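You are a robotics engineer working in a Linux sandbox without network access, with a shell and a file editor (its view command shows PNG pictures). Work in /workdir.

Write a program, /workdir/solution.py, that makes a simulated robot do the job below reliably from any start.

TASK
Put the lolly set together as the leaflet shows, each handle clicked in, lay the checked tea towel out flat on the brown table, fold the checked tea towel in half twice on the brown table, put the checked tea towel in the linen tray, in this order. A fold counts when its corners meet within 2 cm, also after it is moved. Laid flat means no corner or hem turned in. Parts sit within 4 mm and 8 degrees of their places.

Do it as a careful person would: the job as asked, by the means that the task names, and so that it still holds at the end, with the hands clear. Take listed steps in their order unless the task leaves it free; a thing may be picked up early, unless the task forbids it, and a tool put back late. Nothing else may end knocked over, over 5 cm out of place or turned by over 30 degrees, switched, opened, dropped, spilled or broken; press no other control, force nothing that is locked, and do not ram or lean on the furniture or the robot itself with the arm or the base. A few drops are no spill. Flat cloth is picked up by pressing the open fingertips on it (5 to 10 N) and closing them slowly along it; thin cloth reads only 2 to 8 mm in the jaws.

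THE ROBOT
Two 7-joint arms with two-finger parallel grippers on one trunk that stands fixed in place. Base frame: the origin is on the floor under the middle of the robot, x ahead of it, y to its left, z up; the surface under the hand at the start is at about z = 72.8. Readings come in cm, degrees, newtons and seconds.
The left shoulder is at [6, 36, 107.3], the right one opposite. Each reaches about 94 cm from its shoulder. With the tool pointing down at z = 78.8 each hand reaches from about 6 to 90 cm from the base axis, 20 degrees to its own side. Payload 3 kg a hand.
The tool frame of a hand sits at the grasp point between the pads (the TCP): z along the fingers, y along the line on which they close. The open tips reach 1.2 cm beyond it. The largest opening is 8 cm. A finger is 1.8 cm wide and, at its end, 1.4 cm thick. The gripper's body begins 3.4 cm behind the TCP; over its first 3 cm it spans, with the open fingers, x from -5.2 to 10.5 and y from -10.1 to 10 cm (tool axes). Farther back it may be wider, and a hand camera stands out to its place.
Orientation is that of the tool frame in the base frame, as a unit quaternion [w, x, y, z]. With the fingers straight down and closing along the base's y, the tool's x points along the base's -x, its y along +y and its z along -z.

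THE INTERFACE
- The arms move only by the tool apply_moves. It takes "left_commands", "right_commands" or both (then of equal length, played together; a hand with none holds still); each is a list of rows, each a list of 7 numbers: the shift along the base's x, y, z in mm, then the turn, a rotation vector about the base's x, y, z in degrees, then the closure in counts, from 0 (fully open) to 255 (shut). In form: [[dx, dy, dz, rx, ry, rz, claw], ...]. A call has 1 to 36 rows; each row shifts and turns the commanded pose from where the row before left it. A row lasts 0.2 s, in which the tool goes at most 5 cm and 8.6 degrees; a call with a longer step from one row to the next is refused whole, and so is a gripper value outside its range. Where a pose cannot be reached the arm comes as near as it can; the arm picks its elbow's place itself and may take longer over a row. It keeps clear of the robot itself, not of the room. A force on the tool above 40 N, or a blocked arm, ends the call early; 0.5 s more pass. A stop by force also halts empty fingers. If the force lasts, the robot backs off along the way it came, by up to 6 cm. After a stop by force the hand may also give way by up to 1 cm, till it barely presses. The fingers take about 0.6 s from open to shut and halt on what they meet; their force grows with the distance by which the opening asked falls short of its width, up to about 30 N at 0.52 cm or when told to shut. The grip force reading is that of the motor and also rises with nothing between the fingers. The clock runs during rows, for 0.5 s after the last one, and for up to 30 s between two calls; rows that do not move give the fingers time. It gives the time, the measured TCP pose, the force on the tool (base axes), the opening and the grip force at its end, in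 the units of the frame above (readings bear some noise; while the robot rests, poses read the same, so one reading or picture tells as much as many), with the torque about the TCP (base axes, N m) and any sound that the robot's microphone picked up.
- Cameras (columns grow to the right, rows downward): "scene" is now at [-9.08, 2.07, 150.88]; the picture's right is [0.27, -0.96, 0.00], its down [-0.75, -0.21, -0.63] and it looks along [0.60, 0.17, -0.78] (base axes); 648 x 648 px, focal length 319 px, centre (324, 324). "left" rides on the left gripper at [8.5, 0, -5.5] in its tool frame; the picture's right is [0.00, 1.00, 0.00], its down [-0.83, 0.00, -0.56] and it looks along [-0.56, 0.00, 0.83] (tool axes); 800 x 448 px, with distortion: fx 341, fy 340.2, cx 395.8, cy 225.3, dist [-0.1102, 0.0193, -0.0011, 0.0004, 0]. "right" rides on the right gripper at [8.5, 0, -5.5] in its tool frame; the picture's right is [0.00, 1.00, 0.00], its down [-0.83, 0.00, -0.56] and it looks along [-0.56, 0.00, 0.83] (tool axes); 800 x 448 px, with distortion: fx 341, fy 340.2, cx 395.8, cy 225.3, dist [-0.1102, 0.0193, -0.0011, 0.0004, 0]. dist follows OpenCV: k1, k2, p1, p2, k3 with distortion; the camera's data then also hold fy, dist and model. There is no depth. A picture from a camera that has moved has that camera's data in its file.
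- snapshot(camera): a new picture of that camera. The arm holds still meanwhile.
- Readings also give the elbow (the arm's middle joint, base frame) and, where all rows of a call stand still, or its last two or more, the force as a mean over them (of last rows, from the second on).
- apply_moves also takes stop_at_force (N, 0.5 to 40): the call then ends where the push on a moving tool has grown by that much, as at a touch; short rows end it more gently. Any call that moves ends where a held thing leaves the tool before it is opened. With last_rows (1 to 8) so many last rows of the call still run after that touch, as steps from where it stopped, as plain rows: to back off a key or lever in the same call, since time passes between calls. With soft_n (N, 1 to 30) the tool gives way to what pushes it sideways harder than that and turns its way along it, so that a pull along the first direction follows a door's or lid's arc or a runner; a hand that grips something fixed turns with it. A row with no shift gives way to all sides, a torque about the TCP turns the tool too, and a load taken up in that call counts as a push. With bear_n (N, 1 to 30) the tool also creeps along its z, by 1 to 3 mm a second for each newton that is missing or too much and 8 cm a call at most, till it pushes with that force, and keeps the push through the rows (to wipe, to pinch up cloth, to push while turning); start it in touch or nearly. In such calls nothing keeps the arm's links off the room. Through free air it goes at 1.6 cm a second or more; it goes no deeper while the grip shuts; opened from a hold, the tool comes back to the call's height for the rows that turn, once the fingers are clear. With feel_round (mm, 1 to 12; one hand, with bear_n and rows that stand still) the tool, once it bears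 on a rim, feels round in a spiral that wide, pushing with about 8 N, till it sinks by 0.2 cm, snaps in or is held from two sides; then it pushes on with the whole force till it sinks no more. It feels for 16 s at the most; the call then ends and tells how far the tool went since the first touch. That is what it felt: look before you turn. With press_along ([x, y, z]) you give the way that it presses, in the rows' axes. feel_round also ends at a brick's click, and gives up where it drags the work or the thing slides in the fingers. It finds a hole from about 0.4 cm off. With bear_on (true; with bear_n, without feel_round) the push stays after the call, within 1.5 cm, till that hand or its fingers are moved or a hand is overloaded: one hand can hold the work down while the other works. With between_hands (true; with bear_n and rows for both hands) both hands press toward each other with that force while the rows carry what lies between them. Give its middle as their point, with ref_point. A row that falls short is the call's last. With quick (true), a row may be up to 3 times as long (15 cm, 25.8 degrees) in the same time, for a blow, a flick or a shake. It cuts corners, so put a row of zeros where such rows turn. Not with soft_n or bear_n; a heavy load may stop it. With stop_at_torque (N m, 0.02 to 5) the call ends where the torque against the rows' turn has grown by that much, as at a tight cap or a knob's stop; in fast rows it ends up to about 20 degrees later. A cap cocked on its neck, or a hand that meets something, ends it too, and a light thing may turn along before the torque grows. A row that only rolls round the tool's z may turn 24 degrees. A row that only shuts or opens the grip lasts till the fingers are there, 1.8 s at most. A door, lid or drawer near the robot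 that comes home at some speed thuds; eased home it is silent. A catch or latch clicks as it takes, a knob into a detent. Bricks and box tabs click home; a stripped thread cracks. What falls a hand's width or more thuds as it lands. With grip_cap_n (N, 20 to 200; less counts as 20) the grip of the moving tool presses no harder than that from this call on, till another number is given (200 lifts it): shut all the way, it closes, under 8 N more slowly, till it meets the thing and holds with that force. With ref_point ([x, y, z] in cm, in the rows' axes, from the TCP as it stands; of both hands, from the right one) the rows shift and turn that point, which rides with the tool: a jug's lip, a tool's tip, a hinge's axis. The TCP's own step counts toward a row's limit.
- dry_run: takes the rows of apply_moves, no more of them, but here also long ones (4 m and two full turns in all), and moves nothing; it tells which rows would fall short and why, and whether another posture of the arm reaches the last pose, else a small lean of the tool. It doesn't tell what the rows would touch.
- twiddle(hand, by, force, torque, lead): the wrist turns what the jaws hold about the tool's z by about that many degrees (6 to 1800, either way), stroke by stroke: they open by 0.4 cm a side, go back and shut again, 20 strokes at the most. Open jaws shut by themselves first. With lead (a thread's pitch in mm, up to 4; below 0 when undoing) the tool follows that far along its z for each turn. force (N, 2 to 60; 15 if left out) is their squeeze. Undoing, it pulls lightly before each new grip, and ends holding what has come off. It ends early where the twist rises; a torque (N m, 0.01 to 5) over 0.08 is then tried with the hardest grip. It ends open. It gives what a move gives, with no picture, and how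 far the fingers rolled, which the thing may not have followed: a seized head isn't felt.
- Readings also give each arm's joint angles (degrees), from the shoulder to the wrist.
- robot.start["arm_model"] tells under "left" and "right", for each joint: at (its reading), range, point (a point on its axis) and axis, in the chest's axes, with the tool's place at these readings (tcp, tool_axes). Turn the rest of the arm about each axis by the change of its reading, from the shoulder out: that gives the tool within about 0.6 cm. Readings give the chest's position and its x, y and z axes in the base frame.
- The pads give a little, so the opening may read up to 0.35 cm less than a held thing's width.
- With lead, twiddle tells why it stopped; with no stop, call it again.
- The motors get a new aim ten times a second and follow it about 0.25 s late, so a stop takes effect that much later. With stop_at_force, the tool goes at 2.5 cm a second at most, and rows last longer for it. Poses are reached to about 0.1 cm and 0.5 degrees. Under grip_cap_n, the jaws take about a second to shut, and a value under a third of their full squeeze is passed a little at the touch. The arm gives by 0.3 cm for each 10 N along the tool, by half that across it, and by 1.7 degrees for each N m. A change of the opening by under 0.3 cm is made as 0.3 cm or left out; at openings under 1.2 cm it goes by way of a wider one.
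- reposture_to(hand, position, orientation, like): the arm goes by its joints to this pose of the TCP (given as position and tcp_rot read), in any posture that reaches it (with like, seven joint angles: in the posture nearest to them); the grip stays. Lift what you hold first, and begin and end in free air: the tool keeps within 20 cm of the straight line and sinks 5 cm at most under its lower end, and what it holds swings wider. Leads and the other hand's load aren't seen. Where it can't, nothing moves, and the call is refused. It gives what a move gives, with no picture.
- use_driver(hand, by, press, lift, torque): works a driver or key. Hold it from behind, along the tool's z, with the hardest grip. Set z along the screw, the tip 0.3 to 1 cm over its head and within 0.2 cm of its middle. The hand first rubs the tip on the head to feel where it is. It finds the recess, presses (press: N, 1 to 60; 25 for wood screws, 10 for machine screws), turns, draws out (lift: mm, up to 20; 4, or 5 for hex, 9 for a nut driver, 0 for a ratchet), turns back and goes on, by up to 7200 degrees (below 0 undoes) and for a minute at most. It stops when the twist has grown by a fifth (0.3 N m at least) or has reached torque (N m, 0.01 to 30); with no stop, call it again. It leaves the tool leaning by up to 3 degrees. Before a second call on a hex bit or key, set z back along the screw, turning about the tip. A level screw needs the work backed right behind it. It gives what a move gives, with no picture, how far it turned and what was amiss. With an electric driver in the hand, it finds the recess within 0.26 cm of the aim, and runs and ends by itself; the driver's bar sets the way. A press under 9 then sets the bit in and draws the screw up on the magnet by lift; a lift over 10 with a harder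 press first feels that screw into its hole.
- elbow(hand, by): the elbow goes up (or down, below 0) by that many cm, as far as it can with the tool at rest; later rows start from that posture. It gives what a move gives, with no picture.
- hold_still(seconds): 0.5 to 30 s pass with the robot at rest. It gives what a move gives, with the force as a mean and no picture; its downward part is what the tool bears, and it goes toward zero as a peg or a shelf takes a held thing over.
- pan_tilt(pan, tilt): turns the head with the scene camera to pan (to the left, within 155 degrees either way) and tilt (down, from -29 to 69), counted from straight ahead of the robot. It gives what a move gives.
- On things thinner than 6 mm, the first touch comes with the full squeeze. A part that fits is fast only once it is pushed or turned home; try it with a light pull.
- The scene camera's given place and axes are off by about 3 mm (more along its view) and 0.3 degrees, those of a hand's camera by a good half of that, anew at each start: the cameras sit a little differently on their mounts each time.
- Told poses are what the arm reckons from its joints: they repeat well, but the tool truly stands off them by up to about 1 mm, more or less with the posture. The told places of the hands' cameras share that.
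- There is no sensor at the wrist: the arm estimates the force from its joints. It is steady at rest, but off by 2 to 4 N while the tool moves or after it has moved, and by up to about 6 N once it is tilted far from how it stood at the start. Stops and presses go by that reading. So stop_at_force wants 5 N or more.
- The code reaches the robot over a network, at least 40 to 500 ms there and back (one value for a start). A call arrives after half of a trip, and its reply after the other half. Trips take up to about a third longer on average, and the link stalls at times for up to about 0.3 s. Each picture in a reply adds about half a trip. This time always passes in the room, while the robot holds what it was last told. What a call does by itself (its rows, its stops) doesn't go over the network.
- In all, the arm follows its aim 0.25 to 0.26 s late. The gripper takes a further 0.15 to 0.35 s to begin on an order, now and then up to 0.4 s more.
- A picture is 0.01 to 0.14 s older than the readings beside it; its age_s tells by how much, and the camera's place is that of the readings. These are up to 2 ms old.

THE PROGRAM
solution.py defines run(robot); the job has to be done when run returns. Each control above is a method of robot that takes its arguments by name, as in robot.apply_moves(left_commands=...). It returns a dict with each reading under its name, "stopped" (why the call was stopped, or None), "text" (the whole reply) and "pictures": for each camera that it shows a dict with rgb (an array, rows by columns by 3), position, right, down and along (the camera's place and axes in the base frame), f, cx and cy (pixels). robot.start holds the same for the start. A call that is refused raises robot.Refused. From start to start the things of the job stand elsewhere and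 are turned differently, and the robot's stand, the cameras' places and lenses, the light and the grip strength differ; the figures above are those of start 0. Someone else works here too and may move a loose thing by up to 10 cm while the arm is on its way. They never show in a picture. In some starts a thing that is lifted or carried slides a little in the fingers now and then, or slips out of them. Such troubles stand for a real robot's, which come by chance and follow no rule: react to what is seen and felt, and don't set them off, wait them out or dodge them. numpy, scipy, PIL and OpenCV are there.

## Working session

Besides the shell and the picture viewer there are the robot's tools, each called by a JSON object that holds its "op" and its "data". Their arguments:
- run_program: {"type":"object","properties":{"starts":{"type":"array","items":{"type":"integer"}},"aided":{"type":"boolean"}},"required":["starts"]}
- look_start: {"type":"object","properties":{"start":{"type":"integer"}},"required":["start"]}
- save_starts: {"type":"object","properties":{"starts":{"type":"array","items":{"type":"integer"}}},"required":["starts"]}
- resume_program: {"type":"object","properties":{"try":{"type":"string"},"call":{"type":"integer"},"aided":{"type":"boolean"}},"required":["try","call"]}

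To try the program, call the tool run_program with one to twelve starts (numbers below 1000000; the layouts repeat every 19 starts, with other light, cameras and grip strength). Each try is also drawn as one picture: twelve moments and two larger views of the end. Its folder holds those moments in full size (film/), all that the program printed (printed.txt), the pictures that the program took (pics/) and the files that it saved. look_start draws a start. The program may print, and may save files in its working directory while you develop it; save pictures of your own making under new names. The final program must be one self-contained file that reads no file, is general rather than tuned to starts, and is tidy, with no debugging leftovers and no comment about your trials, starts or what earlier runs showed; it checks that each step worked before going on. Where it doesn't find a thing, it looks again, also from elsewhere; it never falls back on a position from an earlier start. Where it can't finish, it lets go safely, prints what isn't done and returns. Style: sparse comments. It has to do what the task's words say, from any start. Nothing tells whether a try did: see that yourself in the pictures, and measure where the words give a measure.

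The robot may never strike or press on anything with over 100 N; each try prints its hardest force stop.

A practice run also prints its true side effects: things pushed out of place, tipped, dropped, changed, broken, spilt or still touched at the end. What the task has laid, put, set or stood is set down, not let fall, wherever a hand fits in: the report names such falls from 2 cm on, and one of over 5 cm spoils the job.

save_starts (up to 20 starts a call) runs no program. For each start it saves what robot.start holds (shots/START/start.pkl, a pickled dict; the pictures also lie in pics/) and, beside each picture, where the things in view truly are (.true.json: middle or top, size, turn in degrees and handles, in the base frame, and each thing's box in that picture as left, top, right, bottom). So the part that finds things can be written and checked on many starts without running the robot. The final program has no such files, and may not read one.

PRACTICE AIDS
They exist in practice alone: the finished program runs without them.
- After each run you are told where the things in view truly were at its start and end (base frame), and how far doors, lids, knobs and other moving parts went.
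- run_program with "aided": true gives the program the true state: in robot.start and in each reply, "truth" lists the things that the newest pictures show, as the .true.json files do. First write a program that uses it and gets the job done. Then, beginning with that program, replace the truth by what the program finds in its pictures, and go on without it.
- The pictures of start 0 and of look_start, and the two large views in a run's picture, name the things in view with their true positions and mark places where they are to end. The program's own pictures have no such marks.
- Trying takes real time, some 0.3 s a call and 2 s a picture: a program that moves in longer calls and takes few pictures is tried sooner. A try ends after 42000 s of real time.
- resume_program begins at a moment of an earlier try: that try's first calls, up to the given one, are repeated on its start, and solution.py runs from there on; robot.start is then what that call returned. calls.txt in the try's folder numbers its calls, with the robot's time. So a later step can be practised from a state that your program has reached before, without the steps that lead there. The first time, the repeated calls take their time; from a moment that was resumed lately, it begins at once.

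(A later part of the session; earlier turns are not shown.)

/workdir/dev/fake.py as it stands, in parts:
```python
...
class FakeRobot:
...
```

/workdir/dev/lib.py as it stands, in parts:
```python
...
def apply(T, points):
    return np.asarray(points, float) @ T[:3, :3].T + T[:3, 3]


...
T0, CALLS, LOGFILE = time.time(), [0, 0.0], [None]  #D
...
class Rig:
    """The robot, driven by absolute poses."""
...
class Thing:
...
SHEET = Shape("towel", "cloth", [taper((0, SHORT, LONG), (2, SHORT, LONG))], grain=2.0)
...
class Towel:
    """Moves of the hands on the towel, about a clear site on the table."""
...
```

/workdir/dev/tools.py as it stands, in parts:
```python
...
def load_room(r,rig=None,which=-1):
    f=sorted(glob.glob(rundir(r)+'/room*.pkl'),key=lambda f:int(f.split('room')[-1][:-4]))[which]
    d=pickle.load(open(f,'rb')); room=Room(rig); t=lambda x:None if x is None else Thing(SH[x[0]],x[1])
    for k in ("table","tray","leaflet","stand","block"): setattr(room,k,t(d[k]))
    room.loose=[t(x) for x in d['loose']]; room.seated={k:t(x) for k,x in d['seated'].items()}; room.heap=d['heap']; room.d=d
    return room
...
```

```bash
cd /workdir && cat src/18_room.py; cat dev/xt.py dev/x8.py dev/l.sh dev/zz.sh dev/zh.sh dev/build.sh; head -c 600 /tmp/ctx.py
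```

```text
class Room:
    """What stands where, and moves of the arms that keep clear of it."""

    def __init__(self, rig):
        self.rig = rig
        self.table = self.tray = self.leaflet = self.stand = self.block = None
        self.loose, self.seated, self.carried = [], {}, {}
        self.heap, self.felt = np.zeros((0, 3)), False

    @property
    def z(self):
        return TABLE_HEIGHT if self.table is None else self.table.pose[2, 3]

    def things(self, but=None):
        fixed = [self.tray, self.leaflet, self.stand, self.block]
        return [t for t in fixed + self.loose + list(self.seated.values()) if t is not None and t is not but]

    def obstacles(self, but=None):
        return np.vstack([np.zeros((1, 3))] + [t.skin for t in self.things(but)])

    def hand_room(self, parts, points):
        return min(clearance(parts, points), *(p.lowest - self.z for p in parts))

    def arm_room(self, hand, joints, points):
        balls = self.rig.arms[hand].balls(joints)[0]
        high = points[points[:, 2] > balls[:, 2].min() - ARM_RADIUS - 4]
        return norm(balls[:, None] - high).min(initial=balls[:, 2].min() - self.z) - ARM_RADIUS

    def room_between(self, joints):
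        """Distance from each arm to the other arm and hand."""
        balls = {h: self.rig.arms[h].balls(joints[h])[0] for h in HANDS}
        room = norm(balls["left"][:, None] - balls["right"]).min() - 2 * ARM_RADIUS
        for hand in HANDS:
            body = Thing(GRIPPER, self.rig.arms[hand].tool_at(joints[hand]))
            room = min(room, body.distance(balls[OTHER[hand]]).min() - ARM_RADIUS)
        return room

    def solids(self, hand, tool):
        parts = hand_parts(tool, self.rig.asked[hand])
        if hand in self.carried:
            shape, hold = self.carried[hand]
            parts.append(Thing(shape, tool @ inverse(hold)))
        return parts

    def raised(self, pose, level):
        return shifted(pose, max(0.0, self.z + level - pose[2, 3]) * Z)

    def ways(self, hand, start, goal):
        """Ways from one pose with its joints to another, which rise over what stands between.

        The tool turns as evenly turning joints would turn it. With a part in the hand, the ways that
        keep it low and far from the table's rim come first.
        """
        arm, relief, shares = self.rig.arms[hand], self.relief(), np.linspace(0, 1, 41)
        poses = np.array(arm.path(start[1], goal[1], start[0], goal[0], shares))
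        solids = self.solids(hand, np.eye(4))
        cloud = np.unique(skin_of(solids).round(), axis=0) @ poses[:, :3, :3].transpose(0, 2, 1)
        tracks, (a, b), found = [poses[:, :3, 3]], poses[[0, -1], :3, 3], []
        if hand in self.carried:
            for bulge, (early, late) in itertools.product((0, 7, -7, 14, -14, 21, -21), ((0, 1), (0, 0.5), (0.5, 1))):
                s = ramp(shares, early, late)[:, None]
                tracks.append(a + s * (b - a) + bulge * np.sin(np.pi * s) * unit(np.cross(b - a, Z)))
        for track, spare in itertools.product(tracks, (0, 8, 18)):
            points = track[:, None] + cloud
            lift = (self.z + relief(points) - points[..., 2]).max(1) + spare + 1.5 * (hand not in self.carried) * np.sin(np.pi * shares)
            lift = ndimage.maximum_filter1d(np.maximum(lift, 0), 3)
            track = track + (lift - 50 * np.abs(shares[:, None] - shares)).max(1, keepdims=True) * Z
            load = track + poses[:, :3, :3] @ solids[-1].middle
            risk = load[:, 2] + (0.7 * np.maximum(18 - self.rim_distance(load), 0) if hand in self.carried else 0)
            found.append((risk.max() + risk.mean() + 0.04 * norm(np.diff(load, axis=0)).sum() + 0.1 * spare, track))
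        steps = np.clip(np.arange(-4, len(shares) + 4), 0, len(shares) - 1)
        for _, track in sorted(found, key=lambda way: way[0]):
            way = poses[steps]
            way[:, :3, 3] = np.vstack([np.linspace(a, track[0], 5)[:-1], track, np.linspace(track[-1], b, 5)[1:]])
            joints, slack = arm.solve(way, start[1] + shares[steps, None] * (goal[1] - start[1]), 12)
            if slack.min() >= 0:
                yield way, joints

    def mutual_room(self, now, ways):
        room = 3.0
        for k in range(1, len(next(iter(ways.values()))[0]), 2):
            tools, joints = ({h: ways[h][part][k] if h in ways else now[h][part] for h in HANDS} for part in (0, 1))
            room = min(room, self.room_between(joints))
            if gap(*tools.values())[0] < 40:
                room = clearance(self.solids("left", tools["left"]), skin_of(self.solids("right", tools["right"])), room)
        return room

    def route(self, now, goals):
        """The first ways to the goals on which the arms have room, and that room."""
        points, chosen, least = self.obstacles(), {}, np.inf
        for hand in sorted(goals, key=lambda h: h not in self.carried):
            best = -np.inf, None
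            for way in itertools.islice(self.ways(hand, now[hand], goals[hand]), 30):
                rooms = np.array([self.arm_room(hand, joints, points) for joints in way[1]])
                room = min(rooms[:7].min() + max(1.0, 1.5 - rooms[0]), rooms[7:-6].min(), rooms[-6:].min() + 1.0)
                if room > best[0] and len(chosen) + 1 == len(goals):
                    room = min(room, self.mutual_room(now, {**chosen, hand: way}))
                if room > best[0] + 0.2:
                    best = room, way
                if room > 1.2:
                    break
            if best[1] is None:
                return best
            least, chosen[hand] = min(least, best[0]), best[1]
        return least, chosen

    def travel(self, goals, seeds=None):
        """Takes the hands to their goals, one after the other if need be."""
        rig, best, stops = self.rig, (-np.inf, []), {}
        for hand, goal in goals.items():
            (joints,), (slack,) = rig.arms[hand].solve(goal, (seeds or {}).get(hand))
            if slack < 0:
                raise Failure(f"a goal is out of the {hand} arm's reach")
            if not rig.is_at(hand, goal, 0.2):
                stops[hand] = goal, joints
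        homes = {h: (self.home(h), rig.arms[h].solve(self.home(h))[0][0]) for h in stops if h not in self.carried}
        orders = [[stops] if stops else []]
        if len(stops) == 2:
            orders += [[{a: stops[a]}, {b: stops[b]}] for a, b in OTHER.items()]
            orders += [[{b: homes[b]}, {a: stops[a]}, {b: stops[b]}] for a, b in OTHER.items() if b in homes]
        elif homes:
            orders.append([homes, stops])
        for posture, order in itertools.product((rig.joints, lambda h: rig.arms[h].solve(rig.pose(h))[0][0]), orders):
            now, legs, room = {h: (rig.pose(h), posture(h)) for h in HANDS}, [], np.inf
            for leg in order:
                free, ways = self.route(now, leg)
                now, legs, room = {**now, **leg}, legs + [ways], min(room, free)
            if room > best[0] + 0.3:
                best = room, legs
            if room > 1.0:
                break
        log("travel", list(goals), round(best[0], 1), [list(w) for w in best[1]]) if best[0] < 1.2 or len(best[1]) > 1 else 0  #D
        if best[0] < 0.3:
            raise Failure("there is no clear way for the arms")
        for ways in best[1]:
            [log("    high", h, *(round(f([self.solids(h, t)[-1].middle[2] - self.z for t in ways[h][0]]), 1) for f in (np.mean, np.max))) for h in ways if h in self.carried]  #D
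            self.check(rig.swing(ways, 2.5 if set(ways) & set(self.carried) else 4.6), {h: way[0][-1] for h, way in ways.items()})

    def go(self, goals, **options):
        if not all(self.rig.is_at(h, goal, 0.05) for h, goal in goals.items()):
            stopped = self.rig.move_both(goals, **options)
            if not stopped and not all(self.rig.is_at(h, goal, 0.3) for h, goal in goals.items()):
                stopped = self.rig.move_both(goals)
            self.check(stopped, goals)

    def check(self, stopped, goals):
        if stopped:
            raise Failure(f"a move was stopped: {stopped}")
        if not all(self.rig.is_at(h, goal, 0.6) for h, goal in goals.items()):
            log(self.rig.state["text"])  #D
            raise Failure("a hand did not get to its goal")

    def home(self, hand):
        return down([42, 50 * SIDE[hand], self.z + 48], 0, 20)

    def park(self, hands=HANDS):
        self.travel({h: self.home(h) for h in hands})

    def vantage(self, hand, target, distance, yaw, lean=-12):
        """The reachable pose nearest to the wished one from which a hand's camera looks at the target."""
        poses, costs = [], []
        for turn, tilt, scale in itertools.product((0, 20, -20, 45, -45), (0, 12, -12, 24, -24, 40), (1, 0.8, 1.2)):
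            tool = down((0, 0, 0), yaw + turn, lean + tilt)
            camera = tool @ self.rig.mounts[hand]
            poses.append(shifted(tool, target - scale * distance * camera[:3, 2] - camera[:3, 3]))
            costs.append(abs(turn) + abs(tilt) + 60 * abs(scale - 1))
        joints, slack = self.rig.arms[hand].solve(poses)
        points = self.obstacles()
        for k in np.argsort(costs + 2 * np.maximum(22 - slack, 0)):
            if slack[k] > 3 and min(self.hand_room(hand_parts(poses[k], OPEN), points),
                                    self.arm_room(hand, joints[k], points),
                                    self.room_between({hand: joints[k], OTHER[hand]: self.rig.joints(OTHER[hand])})) > 2.5:
                return poses[k]
        return None

    def look_at(self, hand, target, distance, yaws, lean=-12):
        pictures = []
        for yaw in yaws:
            pose = self.vantage(hand, target, distance, yaw, lean)
            if pose is not None:
                self.travel({hand: pose})
                pictures.append(self.rig.look(hand))
        return pictures

    def ease(self, hand, wished, joints, lean=0.0):
        """The pose, with its joints, that keeps the fingertips at the wished place and turns the tool as little as it must."""
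        arm, point = self.rig.arms[hand], wished[:3, 3]
        hinge = np.cross(point - arm.shoulder, Z)
        turns = np.array(list(itertools.product((0, 12, 25, 40, 55, 70, -15, -30, -45), (0, 25, -25, 55, -55, 95, -95, 140, -140))))
        poses = [backed(frame(point, rot(hinge, tilt) @ rot(Z, spin) @ wished[:3, :3]), TIP) for tilt, spin in turns]
        poses = [shifted(p, max(0.0, point[2] - min(f.lowest for f in fingers(p, 1.0))) * Z) for p in poses]
        found, slack = arm.solve(poses, joints)
        costs = np.abs(turns - [lean, 0]) @ [1, 1.2] + 2 * np.maximum(16 - slack, 0) + np.maximum(np.abs(found - joints).max(1) - 110, 0)
        points = self.obstacles()
        for k in np.argsort(costs):
            if slack[k] > 3 and min(clearance(hand_parts(poses[k], 1.0), points), self.arm_room(hand, found[k], points)) > 0.3:
                return poses[k], found[k]
        raise Failure(f"a place is out of the {hand} arm's reach")

    def hidden(self, picture):
        """Pixels in which the robot or a thing hides the table."""
        rig, things = self.rig, hiders(picture, self.things(self.tray))
        arms = np.zeros((picture.height, picture.width), np.uint8)
        for hand in set(HANDS) - {picture.camera}:
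            things += hand_parts(rig.pose(hand), rig.opening(hand))
            for ball in rig.arms[hand].balls(rig.joints(hand))[0]:
                Thing(BALL, frame(ball)).draw(picture, arms)
        return shadow(picture, things, 3) | (arms > 0)

    def towel_site(self, but=()):
        """The best place for the open towel, its long side across, and the room round it."""
        sites = np.array([frame((x, y, 0), rot(Z, turn)) for turn, x, y in
                          itertools.product(range(-9, 10, 3), np.arange(19, 27, 0.5), range(-8, 22))])
        corners = np.array([apply(site, CORNERS) for site in sites])
        points = apply(inverse(self.table.pose), np.vstack([t.skin for t in self.things() if t not in but]))
        points = points[points[:, 2] < 2]
        free = np.array([(np.abs(apply(inverse(site), points)) - CORNERS[0])[:, :2].max(1).min() for site in sites])
        reach = np.max([self.rig.arms[h].span(apply(self.table.pose, corners[:, k])) for k, h in enumerate(HANDS)], 0)
        lacks = np.maximum([5 - free, 4.5 - corners[..., 0].min(1), (reach - 82) / 2], 0)
        k = np.argmin((lacks ** 2).sum(0) + 0.1 * reach)
        return self.table.pose @ sites[k], free[k]

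    def calibrate_cameras(self):
        pictures = {h: [] for h in HANDS}
        for width in (5.0, 1.5):
            self.rig.grip(HANDS, width)
            for hand in HANDS:
                pictures[hand].append(self.rig.look(hand))
        for hand in HANDS:
            error, share = calibrate_mount(pictures[hand])
            log("mount", error[:3, 3], share)  #D
            if share > 0.4:
                self.rig.mount_errors[hand] = error

    def find_furniture(self):
        for pan, tilt in ((0, 45), (15, 40), (-15, 50)):
            self.rig.turn_head(pan, tilt)
            picture = self.rig.look("scene")
            self.table = self.table or find_table(picture, self.z)
            if self.table:
                self.tray = self.tray or find_tray(picture, self.table)
                self.leaflet = self.leaflet or find_leaflet(picture, self.table)
                self.heap = find_heap(picture, self.table)
            if self.tray and self.leaflet:
                return
        if self.table is None:
            raise Failure("the table was not found")

    def feel_table(self, pictures):
        """Finds the table's height by a touch where the pictures show it bare."""
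        plan, rig = Plan(self.table.pose, (0, 48), (-63, 10), 0.5), self.rig
        bare = np.max([plan.lay(p, colour_map(p, "brown")) for p in pictures], 0) > 0.5
        bare &= np.max([plan.lay(p, colour_map(p, c)) for p in pictures for c in ("orange", "green", "blue")], 0) < 0.5
        taken = plan.points[morph(~bare, cv2.MORPH_OPEN, 1)]
        spots, rim, free = self.free_spots((40, 68), (-60, 10))
        free = np.min([free, cKDTree(taken).query(spots)[0], 2 * rim], 0)
        tools = [down(spots[k] + TIP * Z, yaw) for k in np.argsort(-free)[:12] for yaw in (0, 30, -30, 60, -60, 90)]
        points, rig.asked["right"] = np.vstack([self.obstacles(), taken + 6 * Z]), 1.5
        touch = max((tool for tool, slack in zip(tools, rig.arms["right"].solve([shifted(t, 16 * Z) for t in tools])[1])
                     if slack > 8), key=lambda tool: clearance(hand_parts(tool, 1.5), points), default=tools[0])
        self.travel({"right": shifted(touch, 16 * Z)})
        rig.move("right", shifted(touch, 2.5 * Z), speed=0.5, stop_at_force=8)
        if not rig.probe("right", shifted(touch, -2.5 * Z), 0.2, 6) or not rig.is_at("right", touch, 2.4):
            raise Failure("the table is not where it was seen")
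        rise, self.felt = (rig.place("right")[2] - touch[2, 3]) * Z, True
        for thing in [self.table] + self.things():
            thing.pose = shifted(thing.pose, rise)
        self.go({"right": shifted(touch, 16 * Z)})

    def rim_distance(self, points):
        local = apply(inverse(self.table.pose), points)
        return np.min([local[:, 0], 70 - local[:, 0], 64 - np.abs(local[:, 1])], 0)

    def free_spots(self, xs, ys):
        """Places on the table and the distance of each from its rim and from the nearest thing."""
        spots = Plan(frame(self.z * Z), xs, ys, 2.0).points.reshape(-1, 3)
        taken = cKDTree(np.vstack([self.obstacles(), self.heap])[:, :2])
        return spots, self.rim_distance(spots), taken.query(spots[:, :2])[0]

    def relief(self):
        """A function that tells how high over the table a hand has to keep at given points."""
        plan = Plan(frame(), (0, 140), (-130, 130), 1.0)
        heights = np.full(plan.points.shape[:2], 2.0, np.float32)
        points = np.vstack([self.obstacles() + 2 * Z, self.heap + 1.5 * Z])
        columns, rows = np.clip(plan.cells(points).round().astype(int), 0, (139, 259)).T
        np.maximum.at(heights, (rows, columns), points[:, 2] - self.z)
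        heights = cv2.dilate(heights, disc(2))
        return lambda places: sample(heights, plan.cells(places), cv2.INTER_NEAREST)



def show(rig,tag,hs=HANDS):
    for h in ([hs] if isinstance(hs,str) else hs): log(tag,h,rig.place(h),rig.force(h),rig.opening(h),rig.state[h+'_finger_force'])
    if extra(rig): log('     ',extra(rig))
def run(robot):
    import traceback
    room=restore(robot)
    try: experiment(room,room.rig)
    except Exception as e: log(*[l.strip()[:150] for l in traceback.format_exc().splitlines() if "File" in l or not l.startswith(" ")][-4:]); print('EXC',repr(e)[:80])
def experiment(room,rig):
    S=Spreading(room); h='left'; inward=S.way(0,-1); S.held[h]=180.0*(rig.pose(h)[:3,0]@inward>0)
    foot=S.at(-3,-12)
    S.carry({h:[(at_height(rig.place(h),room.z+36),inward),(foot+64*Z,inward)]}); log(rig.pose(h)[:3])
    for k in range(16):
        tell(rig,f'{CALLS[1]}','scene'); k>9 and rig.rest(0.5)
#!/bin/bash
# log and montage of the latest try
cd /workdir; r=$(ls runs | tail -1); date +%T; cut -c1-${2:-230} runs/$r/log.txt | grep -v "stops so far"; cd dev; python3 hm.py 5 $r:${1:-2}:99
#!/bin/bash
# zz.sh count cols size box : last pictures of the latest run
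cd /workdir/dev; r=$(ls ../runs | tail -1); python3 z.py $2 $3 $r:$(ls ../runs/$r/pics/*.png | tail -$1 | xargs -n1 basename | cut -d_ -f1 | paste -sd,):$4
#!/bin/bash
# zh.sh count cols size box : last hand pictures of the latest run
cd /workdir/dev; r=$(ls ../runs | tail -1); python3 z.py $2 $3 $r:$(ls ../runs/$r/pics/ | grep -E "(left|right).png" | cut -d_ -f1 | sort -n | tail -$1 | paste -sd,):$4
#!/bin/bash
# usage: build.sh [extra dev files]
cd /workdir && cat src/*.py "$@" > solution.py && python3 -c "import ast;ast.parse(open('solution.py').read())" && cat src/*.py > dev/lib.py && wc -l solution.py

CTX={(313.2, 341.0, 395.8): {'table': ('table', ('nd', (4, 4), [0.987688, 0.156434, 0.0, 42.87855, -0.156434, 0.987688, 0.0, 3.839589, 0.0, 0.0, 1.0, 73.1, 0.0, 0.0, 0.0, 1.0])), 'tray': ('tray', ('nd', (4, 4), [0.986294, -0.164998, 0.0, 71.476958, 0.164998, 0.986294, 0.0, 45.476802, 0.0, 0.0, 1.0, 73.1, 0.0, 0.0, 0.0, 1.0])), 'leaflet': ('leaflet', ('nd', (4, 4), [0.990744, 0.135747, 0.0, 94.591758, -0.135747, 0.990744, 0.0, -34.91722, 0.0, 0.0, 1.0, 73.1, 0.0, 0.0, 0.0, 1.0])), 'stand': ('stand', ('nd', (4, 4), [0.024856, 0.999691, -3e-06, 51.956731, -0.999686, 0.024856, 0.003141, -44.23182
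```

```bash
cd /workdir && cat src/12_models.py && sed -n 1,110p src/10_vision.py && grep -n "^def \|^class " src/10_vision.py src/14_fit.py src/16_world.py src/20_grasps.py
```

```text
def rounded(wx, wy, cut, *heights):
    return Hull([(i * (wx / 2 - a), j * (wy / 2 - cut + a), z)
                 for i in (-1, 1) for j in (-1, 1) for a in (0, cut) for z in heights])


# The parts have z up as they sit in the finished set, and x across their thin side.
MOULD = Shape("mould", "pale",
              [taper((0, 1.4, 3.1), (1.6, 2.0, 4.0), (6.4, 2.0, 4.0)), taper((6.4, 2.7, 4.7), (7.2, 2.7, 4.7))],
              [rot(Y, 180), rot(Y, 86), rot(X, 86), np.eye(3)])
HANDLE = Shape("handle", "orange",
               [taper((0, 0.28, 0.5), (0.4, 0.28, 1.0), (4.4, 0.28, 1.0)),
                taper((4.38, 1.15, 3.1), (4.68, 1.45, 3.4), (5.1, 1.45, 3.4)),
                taper((5.1, 2.66, 4.64), (5.38, 2.66, 4.64)), rounded(0.86, 2.18, 0.18, 5.38, 8.5)],
               [rot(Y, 106), rot(Y, 77), rot(X, 111), rot(X, 68)])
FUNNEL = Shape("funnel", "green",
               [turned((0, 0.78), (0.4, 1.1), (2.5, 1.1)), turned((2.45, 1.65), (4.42, 4.32), (5.4, 4.32))],
               [rot(Y, 180), rot(Y, 69), rot(Y, 90)])
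STAND = Shape("stand", "blue", [box((-8.2, -3.6, 0), (8.2, 3.6, 4.2)), box((-1.4, 3.6, 0), (1.4, 6.8, 4.2))], grain=0.9)
BLOCK = Shape("block", "wood", [taper((0, 16.4, 5.2), (3.0, 16.4, 5.2))], grain=0.9)
TRAY = Shape("tray", "wood", [rounded(31.0, 23.0, 1.0, 0, 3.5)], grain=1.5)
LEAFLET = Shape("leaflet", "pale", [taper((0, 19.3, 42.0), (26.5, 0.3, 42.0))], grain=2.0)
TABLE = Shape("table", "brown", [box((0, -64, -3), (70, 64, 0))], grain=30.0)
LONG, SHORT = 52.0, 35.0
DIAGONAL = float(np.hypot(LONG, SHORT))
CORNERS = np.array([(1, 1, 0), (1, -1, 0), (-1, -1, 0), (-1, 1, 0)]) * [SHORT / 2, LONG / 2, 0]
SHEET = Shape("towel", "cloth", [taper((0, SHORT, LONG), (2, SHORT, LONG))], grain=2.0)
TABLE_HEIGHT = 72.8
TRAY_FLOOR = 0.6
JAW_ROOM = 0.7

SEATS = ([(MOULD, frame((x, 0, 0.8))) for x in (-5.6, 0, 5.6)]
         + [(HANDLE, frame((x, 0, 2.95))) for x in (-5.6, 0, 5.6)]
         + [(FUNNEL, frame((0, 5.4, 1.65)))])
DEPTHS = {MOULD: 3.4, HANDLE: 5.05, FUNNEL: 2.55}

PAD = Shape("pad", "black", [Hull([(s * x, y, z) for s in (-1, 1) for y in (0.0, 1.02)
                                   for x, z in ((0.8, -0.56), (0.8, 0.95), (0.7, 1.14), (0.52, 1.22))])])
FINGER = Shape("finger", "pale",
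               [box((-0.88, 0, -0.58), (0.88, 1.42, TIP)),
                Hull([(s * x, y, z) for s in (-1, 1) for x, y, z in (
                    (0.9, 0.9, -0.5), (0.9, 1.6, -0.5), (1.05, 2.65, -2.5), (1.05, 1.5, -4.0), (1.05, 2.65, -4.0))])])
GRIPPER = Shape("gripper", "pale",
                [taper((-3.4, 3.9, 20.0), (-5.0, 4.2, 20.5), (-10.0, 4.8, 20.2)),
                 box((-5.2, -1.8, -7.6), (-2.0, 1.8, -4.5)),
                 Hull([(x, y, z) for y in (-1.1, 1.1) for x, z in ((7.6, -6.1), (9.35, -4.9), (10.6, -6.7), (8.8, -7.9))]),
                 Hull([(x, y, z + dz) for y in (-0.5, 0.5) for dz in (-0.6, 0.6) for x, z in ((2, -8.8), (8.5, -6.7))]),
                 rounded(9.2, 9.2, 2.7, -10.0, -28.0)], grain=1.0)
BALL = Shape("ball", "pale", [turned(*((ARM_RADIUS * np.sin(a), 2.1 * ARM_RADIUS * np.cos(a)) for a in (-1.2, -0.4, 0.4, 1.2)))],
             grain=9.0)


def fingers(tool, opening, shape=FINGER):
    return [Thing(shape, tool @ frame(R=rot(Z, turn)) @ frame(opening / 2 * Y)) for turn in (0, 180)]


def hand_parts(tool, opening):
    return fingers(tool, opening) + [Thing(GRIPPER, tool)]


def clearance(parts, points, enough=3.0):
    """Distance between solids and a cloud of points, up to `enough`."""
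    for part in parts:
        local = apply(inverse(part.pose), points)
        for hull in part.shape.hulls:
            reach = max(enough, 0.0)
            near = ((local > hull.corners.min(0) - reach) & (local < hull.corners.max(0) + reach)).all(1)
            if near.any():
                enough = min(enough, float(hull.distance(local[near]).min()))
    return enough


def skin_of(things):
    return np.vstack([t.skin for t in things])


# ---------------------------------------------------------------- colours

def ramp(value, off, on):
    return np.clip((value - off) / (on - off), 0, 1)


def tints(rgb):
    """Log ratios red/green and green/blue, and the brightness."""
    rgb = rgb.astype(np.float32)
    ln = np.log(rgb + 6)
    return ln[..., 0] - ln[..., 1], ln[..., 1] - ln[..., 2], rgb.max(-1)


def brownness(a, b):
    return ramp(a, 0.08, 0.14) * ramp(b - a, 0.1, 0.04) * ramp(a + b, 1.0, 0.85) * ramp(a - b, 0.2, 0.14)


def backdrop(rgb):
    """The table's colour all over the picture, with its sheen and the cast of the light."""
    small = cv2.resize(rgb, None, fx=0.125, fy=0.125, interpolation=cv2.INTER_AREA).astype(np.float32)
    brown, log = brownness(*tints(small)[:2])[..., None], np.log(small + 6)
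    level = ((log * brown).sum((0, 1)) + 30 * (log.mean() + [0.3, 0, -0.26])) / (brown.sum() + 30)
    for reach in (12, 5, 4):
        weight = brown * np.exp(-((log - level).mean(-1, keepdims=True) / 0.4) ** 2)
        level = ((cv2.GaussianBlur(log * weight, (0, 0), reach) + 0.03 * level)
                 / (cv2.GaussianBlur(weight, (0, 0), reach)[..., None] + 0.03))
    return cv2.resize(np.exp(level).astype(np.float32) - 6, rgb.shape[1::-1])


def colour_map(picture, colour):
    """How much each pixel looks like one of the colours of the job, from 0 to 1."""
    if colour not in picture.cache:
        a, b, light = tints(cv2.GaussianBlur(picture.rgb, (0, 0), 0.6))
        a0, b0, light0 = tints(backdrop(picture.rgb))
        da, db, lighter = a - a0, b - b0, np.log((light + 6) / (light0 + 6))
        grey = ramp((a + b) / (a0 + b0), 0.62, 0.36) * ramp(light, 25, 45)
        deep = ramp(da + db + 0.4 * np.maximum(lighter, 0), 0.28, 0.5) * ramp(da, 0.02, 0.1) * ramp(light, 30, 55)
        washed_out = ramp(lighter, 0.19, 0.29) * ramp(da - 0.35 * db, -0.075, -0.04) * ramp(light, 150, 180)
        picture.cache.update(
            orange=np.maximum(deep, washed_out) * ramp(db - da, -0.08, -0.01),
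            blue=ramp(a + b, -0.2, -0.45) * ramp(b, 0.0, -0.12),
            green=ramp(a, 0.05, -0.2) * ramp(b + 0.5 * a, 0.2, 0.4),
            pale=grey * ramp(a + b, -0.6, -0.35) * ramp(b - a, 0.3, 0.18),
            check=ramp(b - a, 0.12, 0.2) * ramp(a, -0.04, -0.09) * ramp(b + a, 0.25, 0.15) * ramp(b, -0.06, -0.01),
            cloth=grey * ramp(b, -0.2, -0.12) * ramp(b, 0.5, 0.4),
            wood=ramp(db - da, 0.07, 0.13) * ramp(da, 0.12, 0.05) * ramp(db, -0.06, -0.01) * ramp(da, -0.35, -0.25),
            brown=brownness(a, b),
            black=ramp(light, 80, 50))
    return picture.cache[colour]


# ---------------------------------------------------------------- shapes

class Hull:
    """A convex solid."""

    def __init__(self, corners):
        self.corners = np.asarray(corners, float)
        hull = ConvexHull(self.corners)
        self.planes, face = np.unique(hull.equations.round(6), axis=0, return_inverse=True)
        face = face.ravel()
        edges = [(*np.delete(hull.simplices[i], k), face[i], face[j])
                 for i, near in enumerate(hull.neighbors) for k, j in enumerate(near) if face[i] < face[j]]
        self.edges, self.faces = np.hsplit(np.array(edges), 2)

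    def distance(self, points):
        """Signed distance, which near edges errs on the short side."""
        return (points @ self.planes[:, :3].T + self.planes[:, 3]).max(-1)

    def entry(self, eye, points, grow):
        """Where the line from the eye (0) through each point (1) enters the solid; inf if it misses."""
        height = self.planes[:, :3] @ eye + self.planes[:, 3] - grow
        rate = (points - eye) @ self.planes[:, :3].T
        cut = -height / np.where(np.abs(rate) < 1e-9, 1e-9, rate)
        near, far = np.where(rate < 0, cut, -np.inf).max(1), np.where(rate >= 0, cut, np.inf).min(1)
        return np.where((near < far) & (far > 0), near, np.inf)

    def outline(self, eye, spacing):
        """Points on the silhouette and the outward direction at each."""
        facing = self.planes[:, :3] @ eye + self.planes[:, 3] > 0
        a, b = self.corners[self.edges[facing[self.faces[:, 0]] != facing[self.faces[:, 1]]].T]
        outward = unit(np.cross(b - a, a - eye))
        outward *= np.sign(((a - self.corners.mean(0)) * outward).sum(1, keepdims=True))
        counts = np.maximum(1, np.round(norm(np.cross(b - a, unit(a - eye))) / spacing)).astype(int)
        edge = np.repeat(np.arange(len(a)), counts)
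        share = (np.arange(len(edge)) - (np.cumsum(counts) - counts)[edge] + 0.5) / counts[edge]
        return a[edge] + share[:, None] * (b - a)[edge], outward[edge]


def box(low, high):
    return Hull(list(itertools.product(*zip(low, high))))


def taper(*levels):
    """Solid through rectangles given as (z, width in x, width in y)."""
    return Hull([(i * wx / 2, j * wy / 2, z) for z, wx, wy in levels for i in (-1, 1) for j in (-1, 1)])


def turned(*levels):
    """Solid through circles given as (z, diameter)."""
    return Hull([heading(a) * d / 2 + z * Z for z, d in levels for a in np.arange(0, 360, 18)])


class Shape:
    def __init__(self, name, colour, hulls, rests=(), grain=0.6):
        self.name, self.colour, self.hulls = name, colour, hulls
        self.corners = np.vstack([h.corners for h in hulls])
        self.middle = (self.corners.min(0) + self.corners.max(0)) / 2
        self.radius = norm(self.corners - self.middle).max()
        self.rests = [self.resting(R) for R in rests or [np.eye(3)]]
src/10_vision.py:3:def ramp(value, off, on):
src/10_vision.py:7:def tints(rgb):
src/10_vision.py:14:def brownness(a, b):
src/10_vision.py:18:def backdrop(rgb):
src/10_vision.py:30:def colour_map(picture, colour):
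src/10_vision.py:54:class Hull:
src/10_vision.py:90:def box(low, high):
src/10_vision.py:94:def taper(*levels):
src/10_vision.py:99:def turned(*levels):
src/10_vision.py:104:class Shape:
src/10_vision.py:127:class Thing:
src/14_fit.py:3:def match_outline(thing, picture, reach, others=(), faint=False):
src/14_fit.py:36:def fit(thing, views, spread, axes=None, reaches=(10, 6, 4, 3), faint=False):
src/14_fit.py:63:def robust_solve(residuals, state, scale, trust):
src/14_fit.py:74:def calibrate_mount(pictures):
src/16_world.py:3:class Plan:
src/16_world.py:22:def disc(radius):
src/16_world.py:27:def morph(mask, operation, radius):
src/16_world.py:31:def largest(mask, weights=None):
src/16_world.py:38:def cells_of(mask):
src/16_world.py:42:def rectangle(points):
src/16_world.py:48:def find_table(picture, z):
src/16_world.py:76:def find_tray(picture, table):
src/16_world.py:87:def find_leaflet(picture, table):
src/16_world.py:103:def find_heap(picture, table):
src/16_world.py:110:def coverage(thing, pictures, others):
src/16_world.py:123:def hiders(picture, things=()):
src/16_world.py:127:def shadow(picture, things, grow=2):
src/16_world.py:134:def towel_map(picture):
src/16_world.py:146:def evidence(picture, colour, known):
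src/16_world.py:158:def find(shape, pictures, table, known):
src/20_grasps.py:3:class Grasp:
src/20_grasps.py:12:def grasps(shape, spot, approach, closing, width, tilts=(0,), cost=0.0, skews=(0,)):
src/20_grasps.py:23:def all_round(shape, spot, closing, width):
src/20_grasps.py:27:def symmetries(shape):
src/20_grasps.py:76:def hand_gap(first, first_width, second, second_width):
```

```bash
cd /workdir && sed -n 1,95p src/16_world.py; sed -n 1,40p src/20_grasps.py; cat dev/m15.py dev/par.sh; cat dev/fake.py | head -80
```

```text
# ---------------------------------------------------------------- finding things

class Plan:
    """A level grid, on which pictures are laid out as if seen from above."""

    def __init__(self, origin, xs, ys, cell):
        self.origin, self.cell, self.corner = origin, cell, np.array([xs[0], ys[0]], float)
        columns, rows = np.meshgrid(np.arange(round((xs[1] - xs[0]) / cell)), np.arange(round((ys[1] - ys[0]) / cell)))
        self.points = self.place(np.stack([columns, rows], -1))

    def place(self, cells):
        flat = np.asarray(cells, float) * self.cell + self.corner
        return apply(self.origin, np.concatenate([flat, np.zeros_like(flat[..., :1])], -1))

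    def cells(self, points):
        return (apply(inverse(self.origin), points)[..., :2] - self.corner) / self.cell

    def lay(self, picture, image, height=0.0):
        return sample(image, picture.project(self.points + height * Z))


def disc(radius):
    size = 2 * max(int(round(radius)), 0) + 1
    return cv2.getStructuringElement(cv2.MORPH_ELLIPSE, (size, size))


def morph(mask, operation, radius):
    return cv2.morphologyEx(mask.astype(np.uint8), operation, disc(radius)) > 0


def largest(mask, weights=None):
    labels, count = ndimage.label(mask)
    if not count:
        return mask
    return labels == 1 + np.argmax(ndimage.sum_labels(mask if weights is None else weights, labels, 1 + np.arange(count)))


def cells_of(mask):
    return np.argwhere(mask)[:, ::-1].astype(np.float32)


def rectangle(points):
    """Middle, direction of the long side, length and width of the least rectangle round the points."""
    middle, (a, b), turn = cv2.minAreaRect(np.ascontiguousarray(points[:, :2], np.float32))
    return at_height(middle, points[:, 2].mean()), wrap(turn if a >= b else turn + 90, 180), max(a, b), min(a, b)


def find_table(picture, z):
    """The rectangle of the table's size that has its colour inside and the clearest edges."""
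    a, b, light = tints(picture.rgb)
    looks = np.dstack([4 * a, 4 * b, np.log(light + 6)])
    ahead = Plan(frame(z * Z), (45, 85), (-40, 40), 1.0)
    brown = ahead.lay(picture, looks)[ahead.lay(picture, colour_map(picture, "brown")) > 0.5]
    if not len(brown):
        return None
    off = (cv2.blur(looks, (3, 3)) - np.median(brown, 0)) * np.float32([1, 1, 0.5])
    looks = np.dstack([looks, ramp(norm(off) + np.abs(off[..., 0] - off[..., 1]), 0.9, 0.4)])
    found = []
    for turn in np.arange(-24, 24.1, 0.75):
        plan = Plan(frame(z * Z, rot(Z, turn)), (5, 140), (-110, 110), 0.5)
        laid = plan.lay(picture, looks)
        score = 2 * cv2.blur(laid[..., 3], (140, 256))
        for axis, length, half in ((1, 256, 70), (0, 140, 128)):
            smooth = cv2.blur(laid, (1, 25) if axis else (25, 1))
            step = np.tanh(norm((np.roll(smooth, 2, axis) - np.roll(smooth, -2, axis))[..., :3]) / 0.6)
            for side in (-1, 1):
                edge = ndimage.uniform_filter1d(step * np.roll(smooth[..., 3], 3 * side, axis), length, 1 - axis)
                score += np.roll(edge, -side * half, axis)
        score = score[134:-134, 76:-76]
        row, column = np.unravel_index(score.argmax(), score.shape)
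        found.append((score.max(), turn, plan.place([column + 7.5, row + 134])))
    score, turn, front = max(found, key=lambda f: f[0])
    return Thing(TABLE, frame(front, rot(Z, turn))) if score > 1.6 else None


def find_tray(picture, table):
    plan = Plan(table.pose, (0, 70), (-68, 68), 0.5)
    wood = cv2.GaussianBlur(plan.lay(picture, colour_map(picture, "wood"), 2.5), (0, 0), 1.5) > 0.35
    wood = largest(morph(ndimage.binary_fill_holes(wood), cv2.MORPH_OPEN, 3), wood)
    if wood.sum() < 1600:
        return None
    middle, turn, _, _ = rectangle(plan.place(cells_of(wood)))
    tray = Thing(TRAY, frame(middle, rot(Z, turn)))
    return tray if fit(tray, [(picture, hiders(picture))], (2, 2, 0, 0, 0, 5)) > 0.4 else None


def find_leaflet(picture, table):
    plan = Plan(table.pose, (25, 66), (-64, 64), 0.5)
    covered = (plan.lay(picture, colour_map(picture, "pale")) > 0.5) & ~(plan.lay(picture, towel_map(picture)) > 0.5)
    sheet = largest(morph(morph(covered, cv2.MORPH_CLOSE, 1), cv2.MORPH_OPEN, 1))
    lines = np.flatnonzero(sheet.any(1))
    if len(lines) < 40:
        return None
    foot = plan.place(np.column_stack([sheet[lines].argmax(1), lines]))
    on_line = max((np.abs((foot - a) @ np.cross(unit(b - a), Z)) < 0.6 for a, b in zip(foot, foot[25:])), key=np.sum)
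# ---------------------------------------------------------------- ways to hold the parts

class Grasp:
    """The tool's pose in a part's frame, the width between the jaws, and how much it is disliked."""

    def __init__(self, pose, width, cost, skew=0.0):
        self.pose, self.width, self.cost = pose, width, cost
        self.span = (width + 1.8 * abs(np.sin(np.radians(skew)))) / np.cos(np.radians(skew))
        self.opening = min(self.span + 2 * JAW_ROOM, OPEN)


def grasps(shape, spot, approach, closing, width, tilts=(0,), cost=0.0, skews=(0,)):
    """All grasps that put the middle of the pads on `spot`, with the camera on either side."""
    found = []
    for tilt, skew, side, turn in itertools.product(tilts, skews, (1, -1), symmetries(shape)):
        jaws = rot(approach, skew) @ closing
        along = rot(jaws, tilt) @ approach
        pose = turn @ backed(aim(spot, along, side * np.cross(jaws, along)), 0.3)
        found.append(Grasp(pose, width, cost + (abs(abs(tilt) - abs(tilts[0])) + abs(skew)) / 100, skew))
    return found


def all_round(shape, spot, closing, width):
    return [g for tilt in range(0, 360, 20) for g in grasps(shape, spot, rot(closing, tilt) @ Z, closing, width, cost=0.5)]


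def symmetries(shape):
    return [frame(R=rot(Z, turn)) for turn in range(0, 360, 20 if shape is FUNNEL else 180)]


FAN = (0, 15, -15, 30, -30)
PICKS = {
    MOULD: (grasps(MOULD, (0, 0, 2.0), Z, X, 2.0, (0, 15, 30, 45))
            + grasps(MOULD, (0, 0, 2.0), Z, Y, 4.0, (0, 15, 30, 45), 0.1)
            + grasps(MOULD, (0, 0, 2.2), X, Y, 4.0, FAN, 0.2)
            + grasps(MOULD, (0, 0, 6.8), X, Y, 4.7, FAN, 0.3)
            + grasps(MOULD, (0, -1.2, 2.6), Y, X, 2.0, FAN, 0.2)
            + grasps(MOULD, (0, 0, 6.9), -Z, X, 2.7, (0, 15, 30))
            + grasps(MOULD, (0, 0, 6.9), -Z, Y, 4.7, (0, 15, 30), 0.1)),
    HANDLE: (grasps(HANDLE, (-0.3, 0, 7.1), X, Y, 2.2, FAN + (45, 58))
from fake import *
lib.LOGFILE[0]=open('/dev/null','w')
lib.tell=lib.true=lambda *a:None
class O:
    def __init__(s,*a): pass
    def corner_like(s,tip,inward,w): return Corner(tip,inward,90)
    def span(s,c,d): return c.tip+d*c.inward,5
lib.Outline=O
Rig.probe=lambda *a:True
for st in map(int,sys.argv[1:]):
    room=fake_room(st); room.loose=[]; room.stand=None; rig=room.rig; rig.robot.floor={h:.2 for h in HANDS}
    S=Folding(room); out=[]
    ease=room.ease
    def e2(hand,w,j,*a):
        p,q=ease(hand,w,j,*a); d=gap(p,w)[1]
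        if d>1: out.append(f'{hand[0]}{d:.0f}')
        return p,q
    room.ease=e2; pinch=S.pinch; carry=S.carry
    def p2(h,*a):
        pinch(h,*a); out.append(f'P{h[0]}{S.held[h]:.0f}/{angle_between(rig.pose(h)[:3,2],-Z):.0f}/{room.room_between({x:rig.joints(x) for x in HANDS}):.0f}')
    def c2(*a,**k):
        carry(*a,**k); out.append(f'<{room.room_between({x:rig.joints(x) for x in HANDS}):.0f}>')
    S.pinch=p2; S.carry=c2
    try:
        sh=S.fold(S.site,SHORT,LONG); room.park(); out.append('|| ')
        S.fold(sh,LONG/2,SHORT)
    except Failure as e: out.append('FAIL '+str(e))
    print(st,S.site[:2,3].round(),' '.join(out))
#!/bin/bash
export OMP_NUM_THREADS=1; cd /workdir/dev
timeout 550 python3 $1 0 1 2 3 4 5 6 7 8 9 > /tmp/o1 2>&1 &
timeout 550 python3 $1 10 11 12 13 14 15 16 17 18 > /tmp/o2 2>&1; wait; cat /tmp/o1 /tmp/o2 | cut -c1-260
from tools import *
import lib
class FakeRobot:
    class Refused(Exception): pass
    def __init__(s,st):
        s.start=pickle.load(open(f'/workdir/shots/{st}/start.pkl','rb')); s.arms={h:Arm(s.start,h) for h in HANDS}
        s.q={h:np.array(s.start[h+'_joint angles']) for h in HANDS}; s.T={h:read_pose(s.start,h) for h in HANDS}; s.w={h:8 for h in HANDS}; s.t=0; s.floor={h:0 for h in HANDS}; s.rep=0
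    def snapshot(s,camera): return s.start
    def reply(s):
        r=dict(stopped=None,text='',clock=s.t); lib.CALLS[1]=s.t
        for h in HANDS:
            x,y,z,w=Rotation.from_matrix(s.T[h][:3,:3]).as_quat()
            r.update({h+'_position':s.T[h][:3,3],h+'_tcp_rot':[w,x,y,z],h+'_gripper_width':max(s.w[h],s.floor[h]),h+'_wrist_force':[0,0,0],h+'_finger_force':20,h+'_joint angles':s.q[h]})
        return r
    def apply_moves(s,**k):
        for h in HANDS:
            for r in k.get(h+'_commands',[]):
                n=len(k[h+'_commands'])
                s.T[h]=frame(s.T[h][:3,3]+np.array(r[:3])/10,cv2.Rodrigues(np.radians(r[3:6]))[0]@s.T[h][:3,:3]); s.w[h]=8*(1-r[6]/255)
                q,sl=s.arms[h].solve(s.T[h],s.q[h],rounds=8); s.q[h]=q[0]
        s.t+=.2*n+.8; return s.reply()
    def reposture_to(s,hand,position,orientation,like):
        s.q[hand]=np.array(like); s.t+=3; s.rep+=1; return s.reply()
    def hold_still(s,seconds): return s.reply()
def fake_room(st):
    rig=Rig(FakeRobot(st)); room=load_room(f'01[45]_start{st}',rig); room.park(); return room
```

```bash
cd /workdir/dev && ./build.sh >/dev/null; cat > m16.py <<'E'
from fake import *
lib.LOGFILE[0]=open('/dev/null','w')
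import matplotlib
for st in map(int,sys.argv[1:]):
    pass
E
cat > m16.py <<'E'
from fake import *
lib.LOGFILE[0]=open('/dev/null','w')
tiles=[]
for st in range(19):
    rig=Rig(FakeRobot(st)); room=load_room(f'01[45]_start{st}',rig); room.loose=[]
    S=Towel(room); im=np.full((260,360,3),255,np.uint8)
    px=lambda p: np.column_stack([180-2*p[:,1],255-2*p[:,0]]).round().astype(np.int32)
    def poly(t,c):
        if t is not None: cv2.polylines(im,[cv2.convexHull(px(apply(t.pose,t.shape.corners)))],True,c,1,cv2.LINE_AA)
    poly(room.table,(0,0,0)); poly(room.tray,(0,140,255)); poly(room.leaflet,(150,150,150)); poly(room.block,(0,80,120)); poly(room.stand,(255,0,0)); poly(Thing(SHEET,S.site),(0,160,0))
    for h,c in (('left',(255,0,255)),('right',(0,0,255))): cv2.circle(im,tuple(map(int,px(rig.arms[h].shoulder[None])[0])),2*82,c,1)
    cv2.putText(im,str(st),(5,20),0,0.7,(0,0,0),2); tiles.append(im)
tiles.append(tiles[0]*0)
cv2.imwrite('a.png',np.vstack([np.hstack(tiles[i:i+5]) for i in range(0,20,5)]))
E
OMP_NUM_THREADS=1 timeout 500 python3 m16.py
```

```text
(no output)
```

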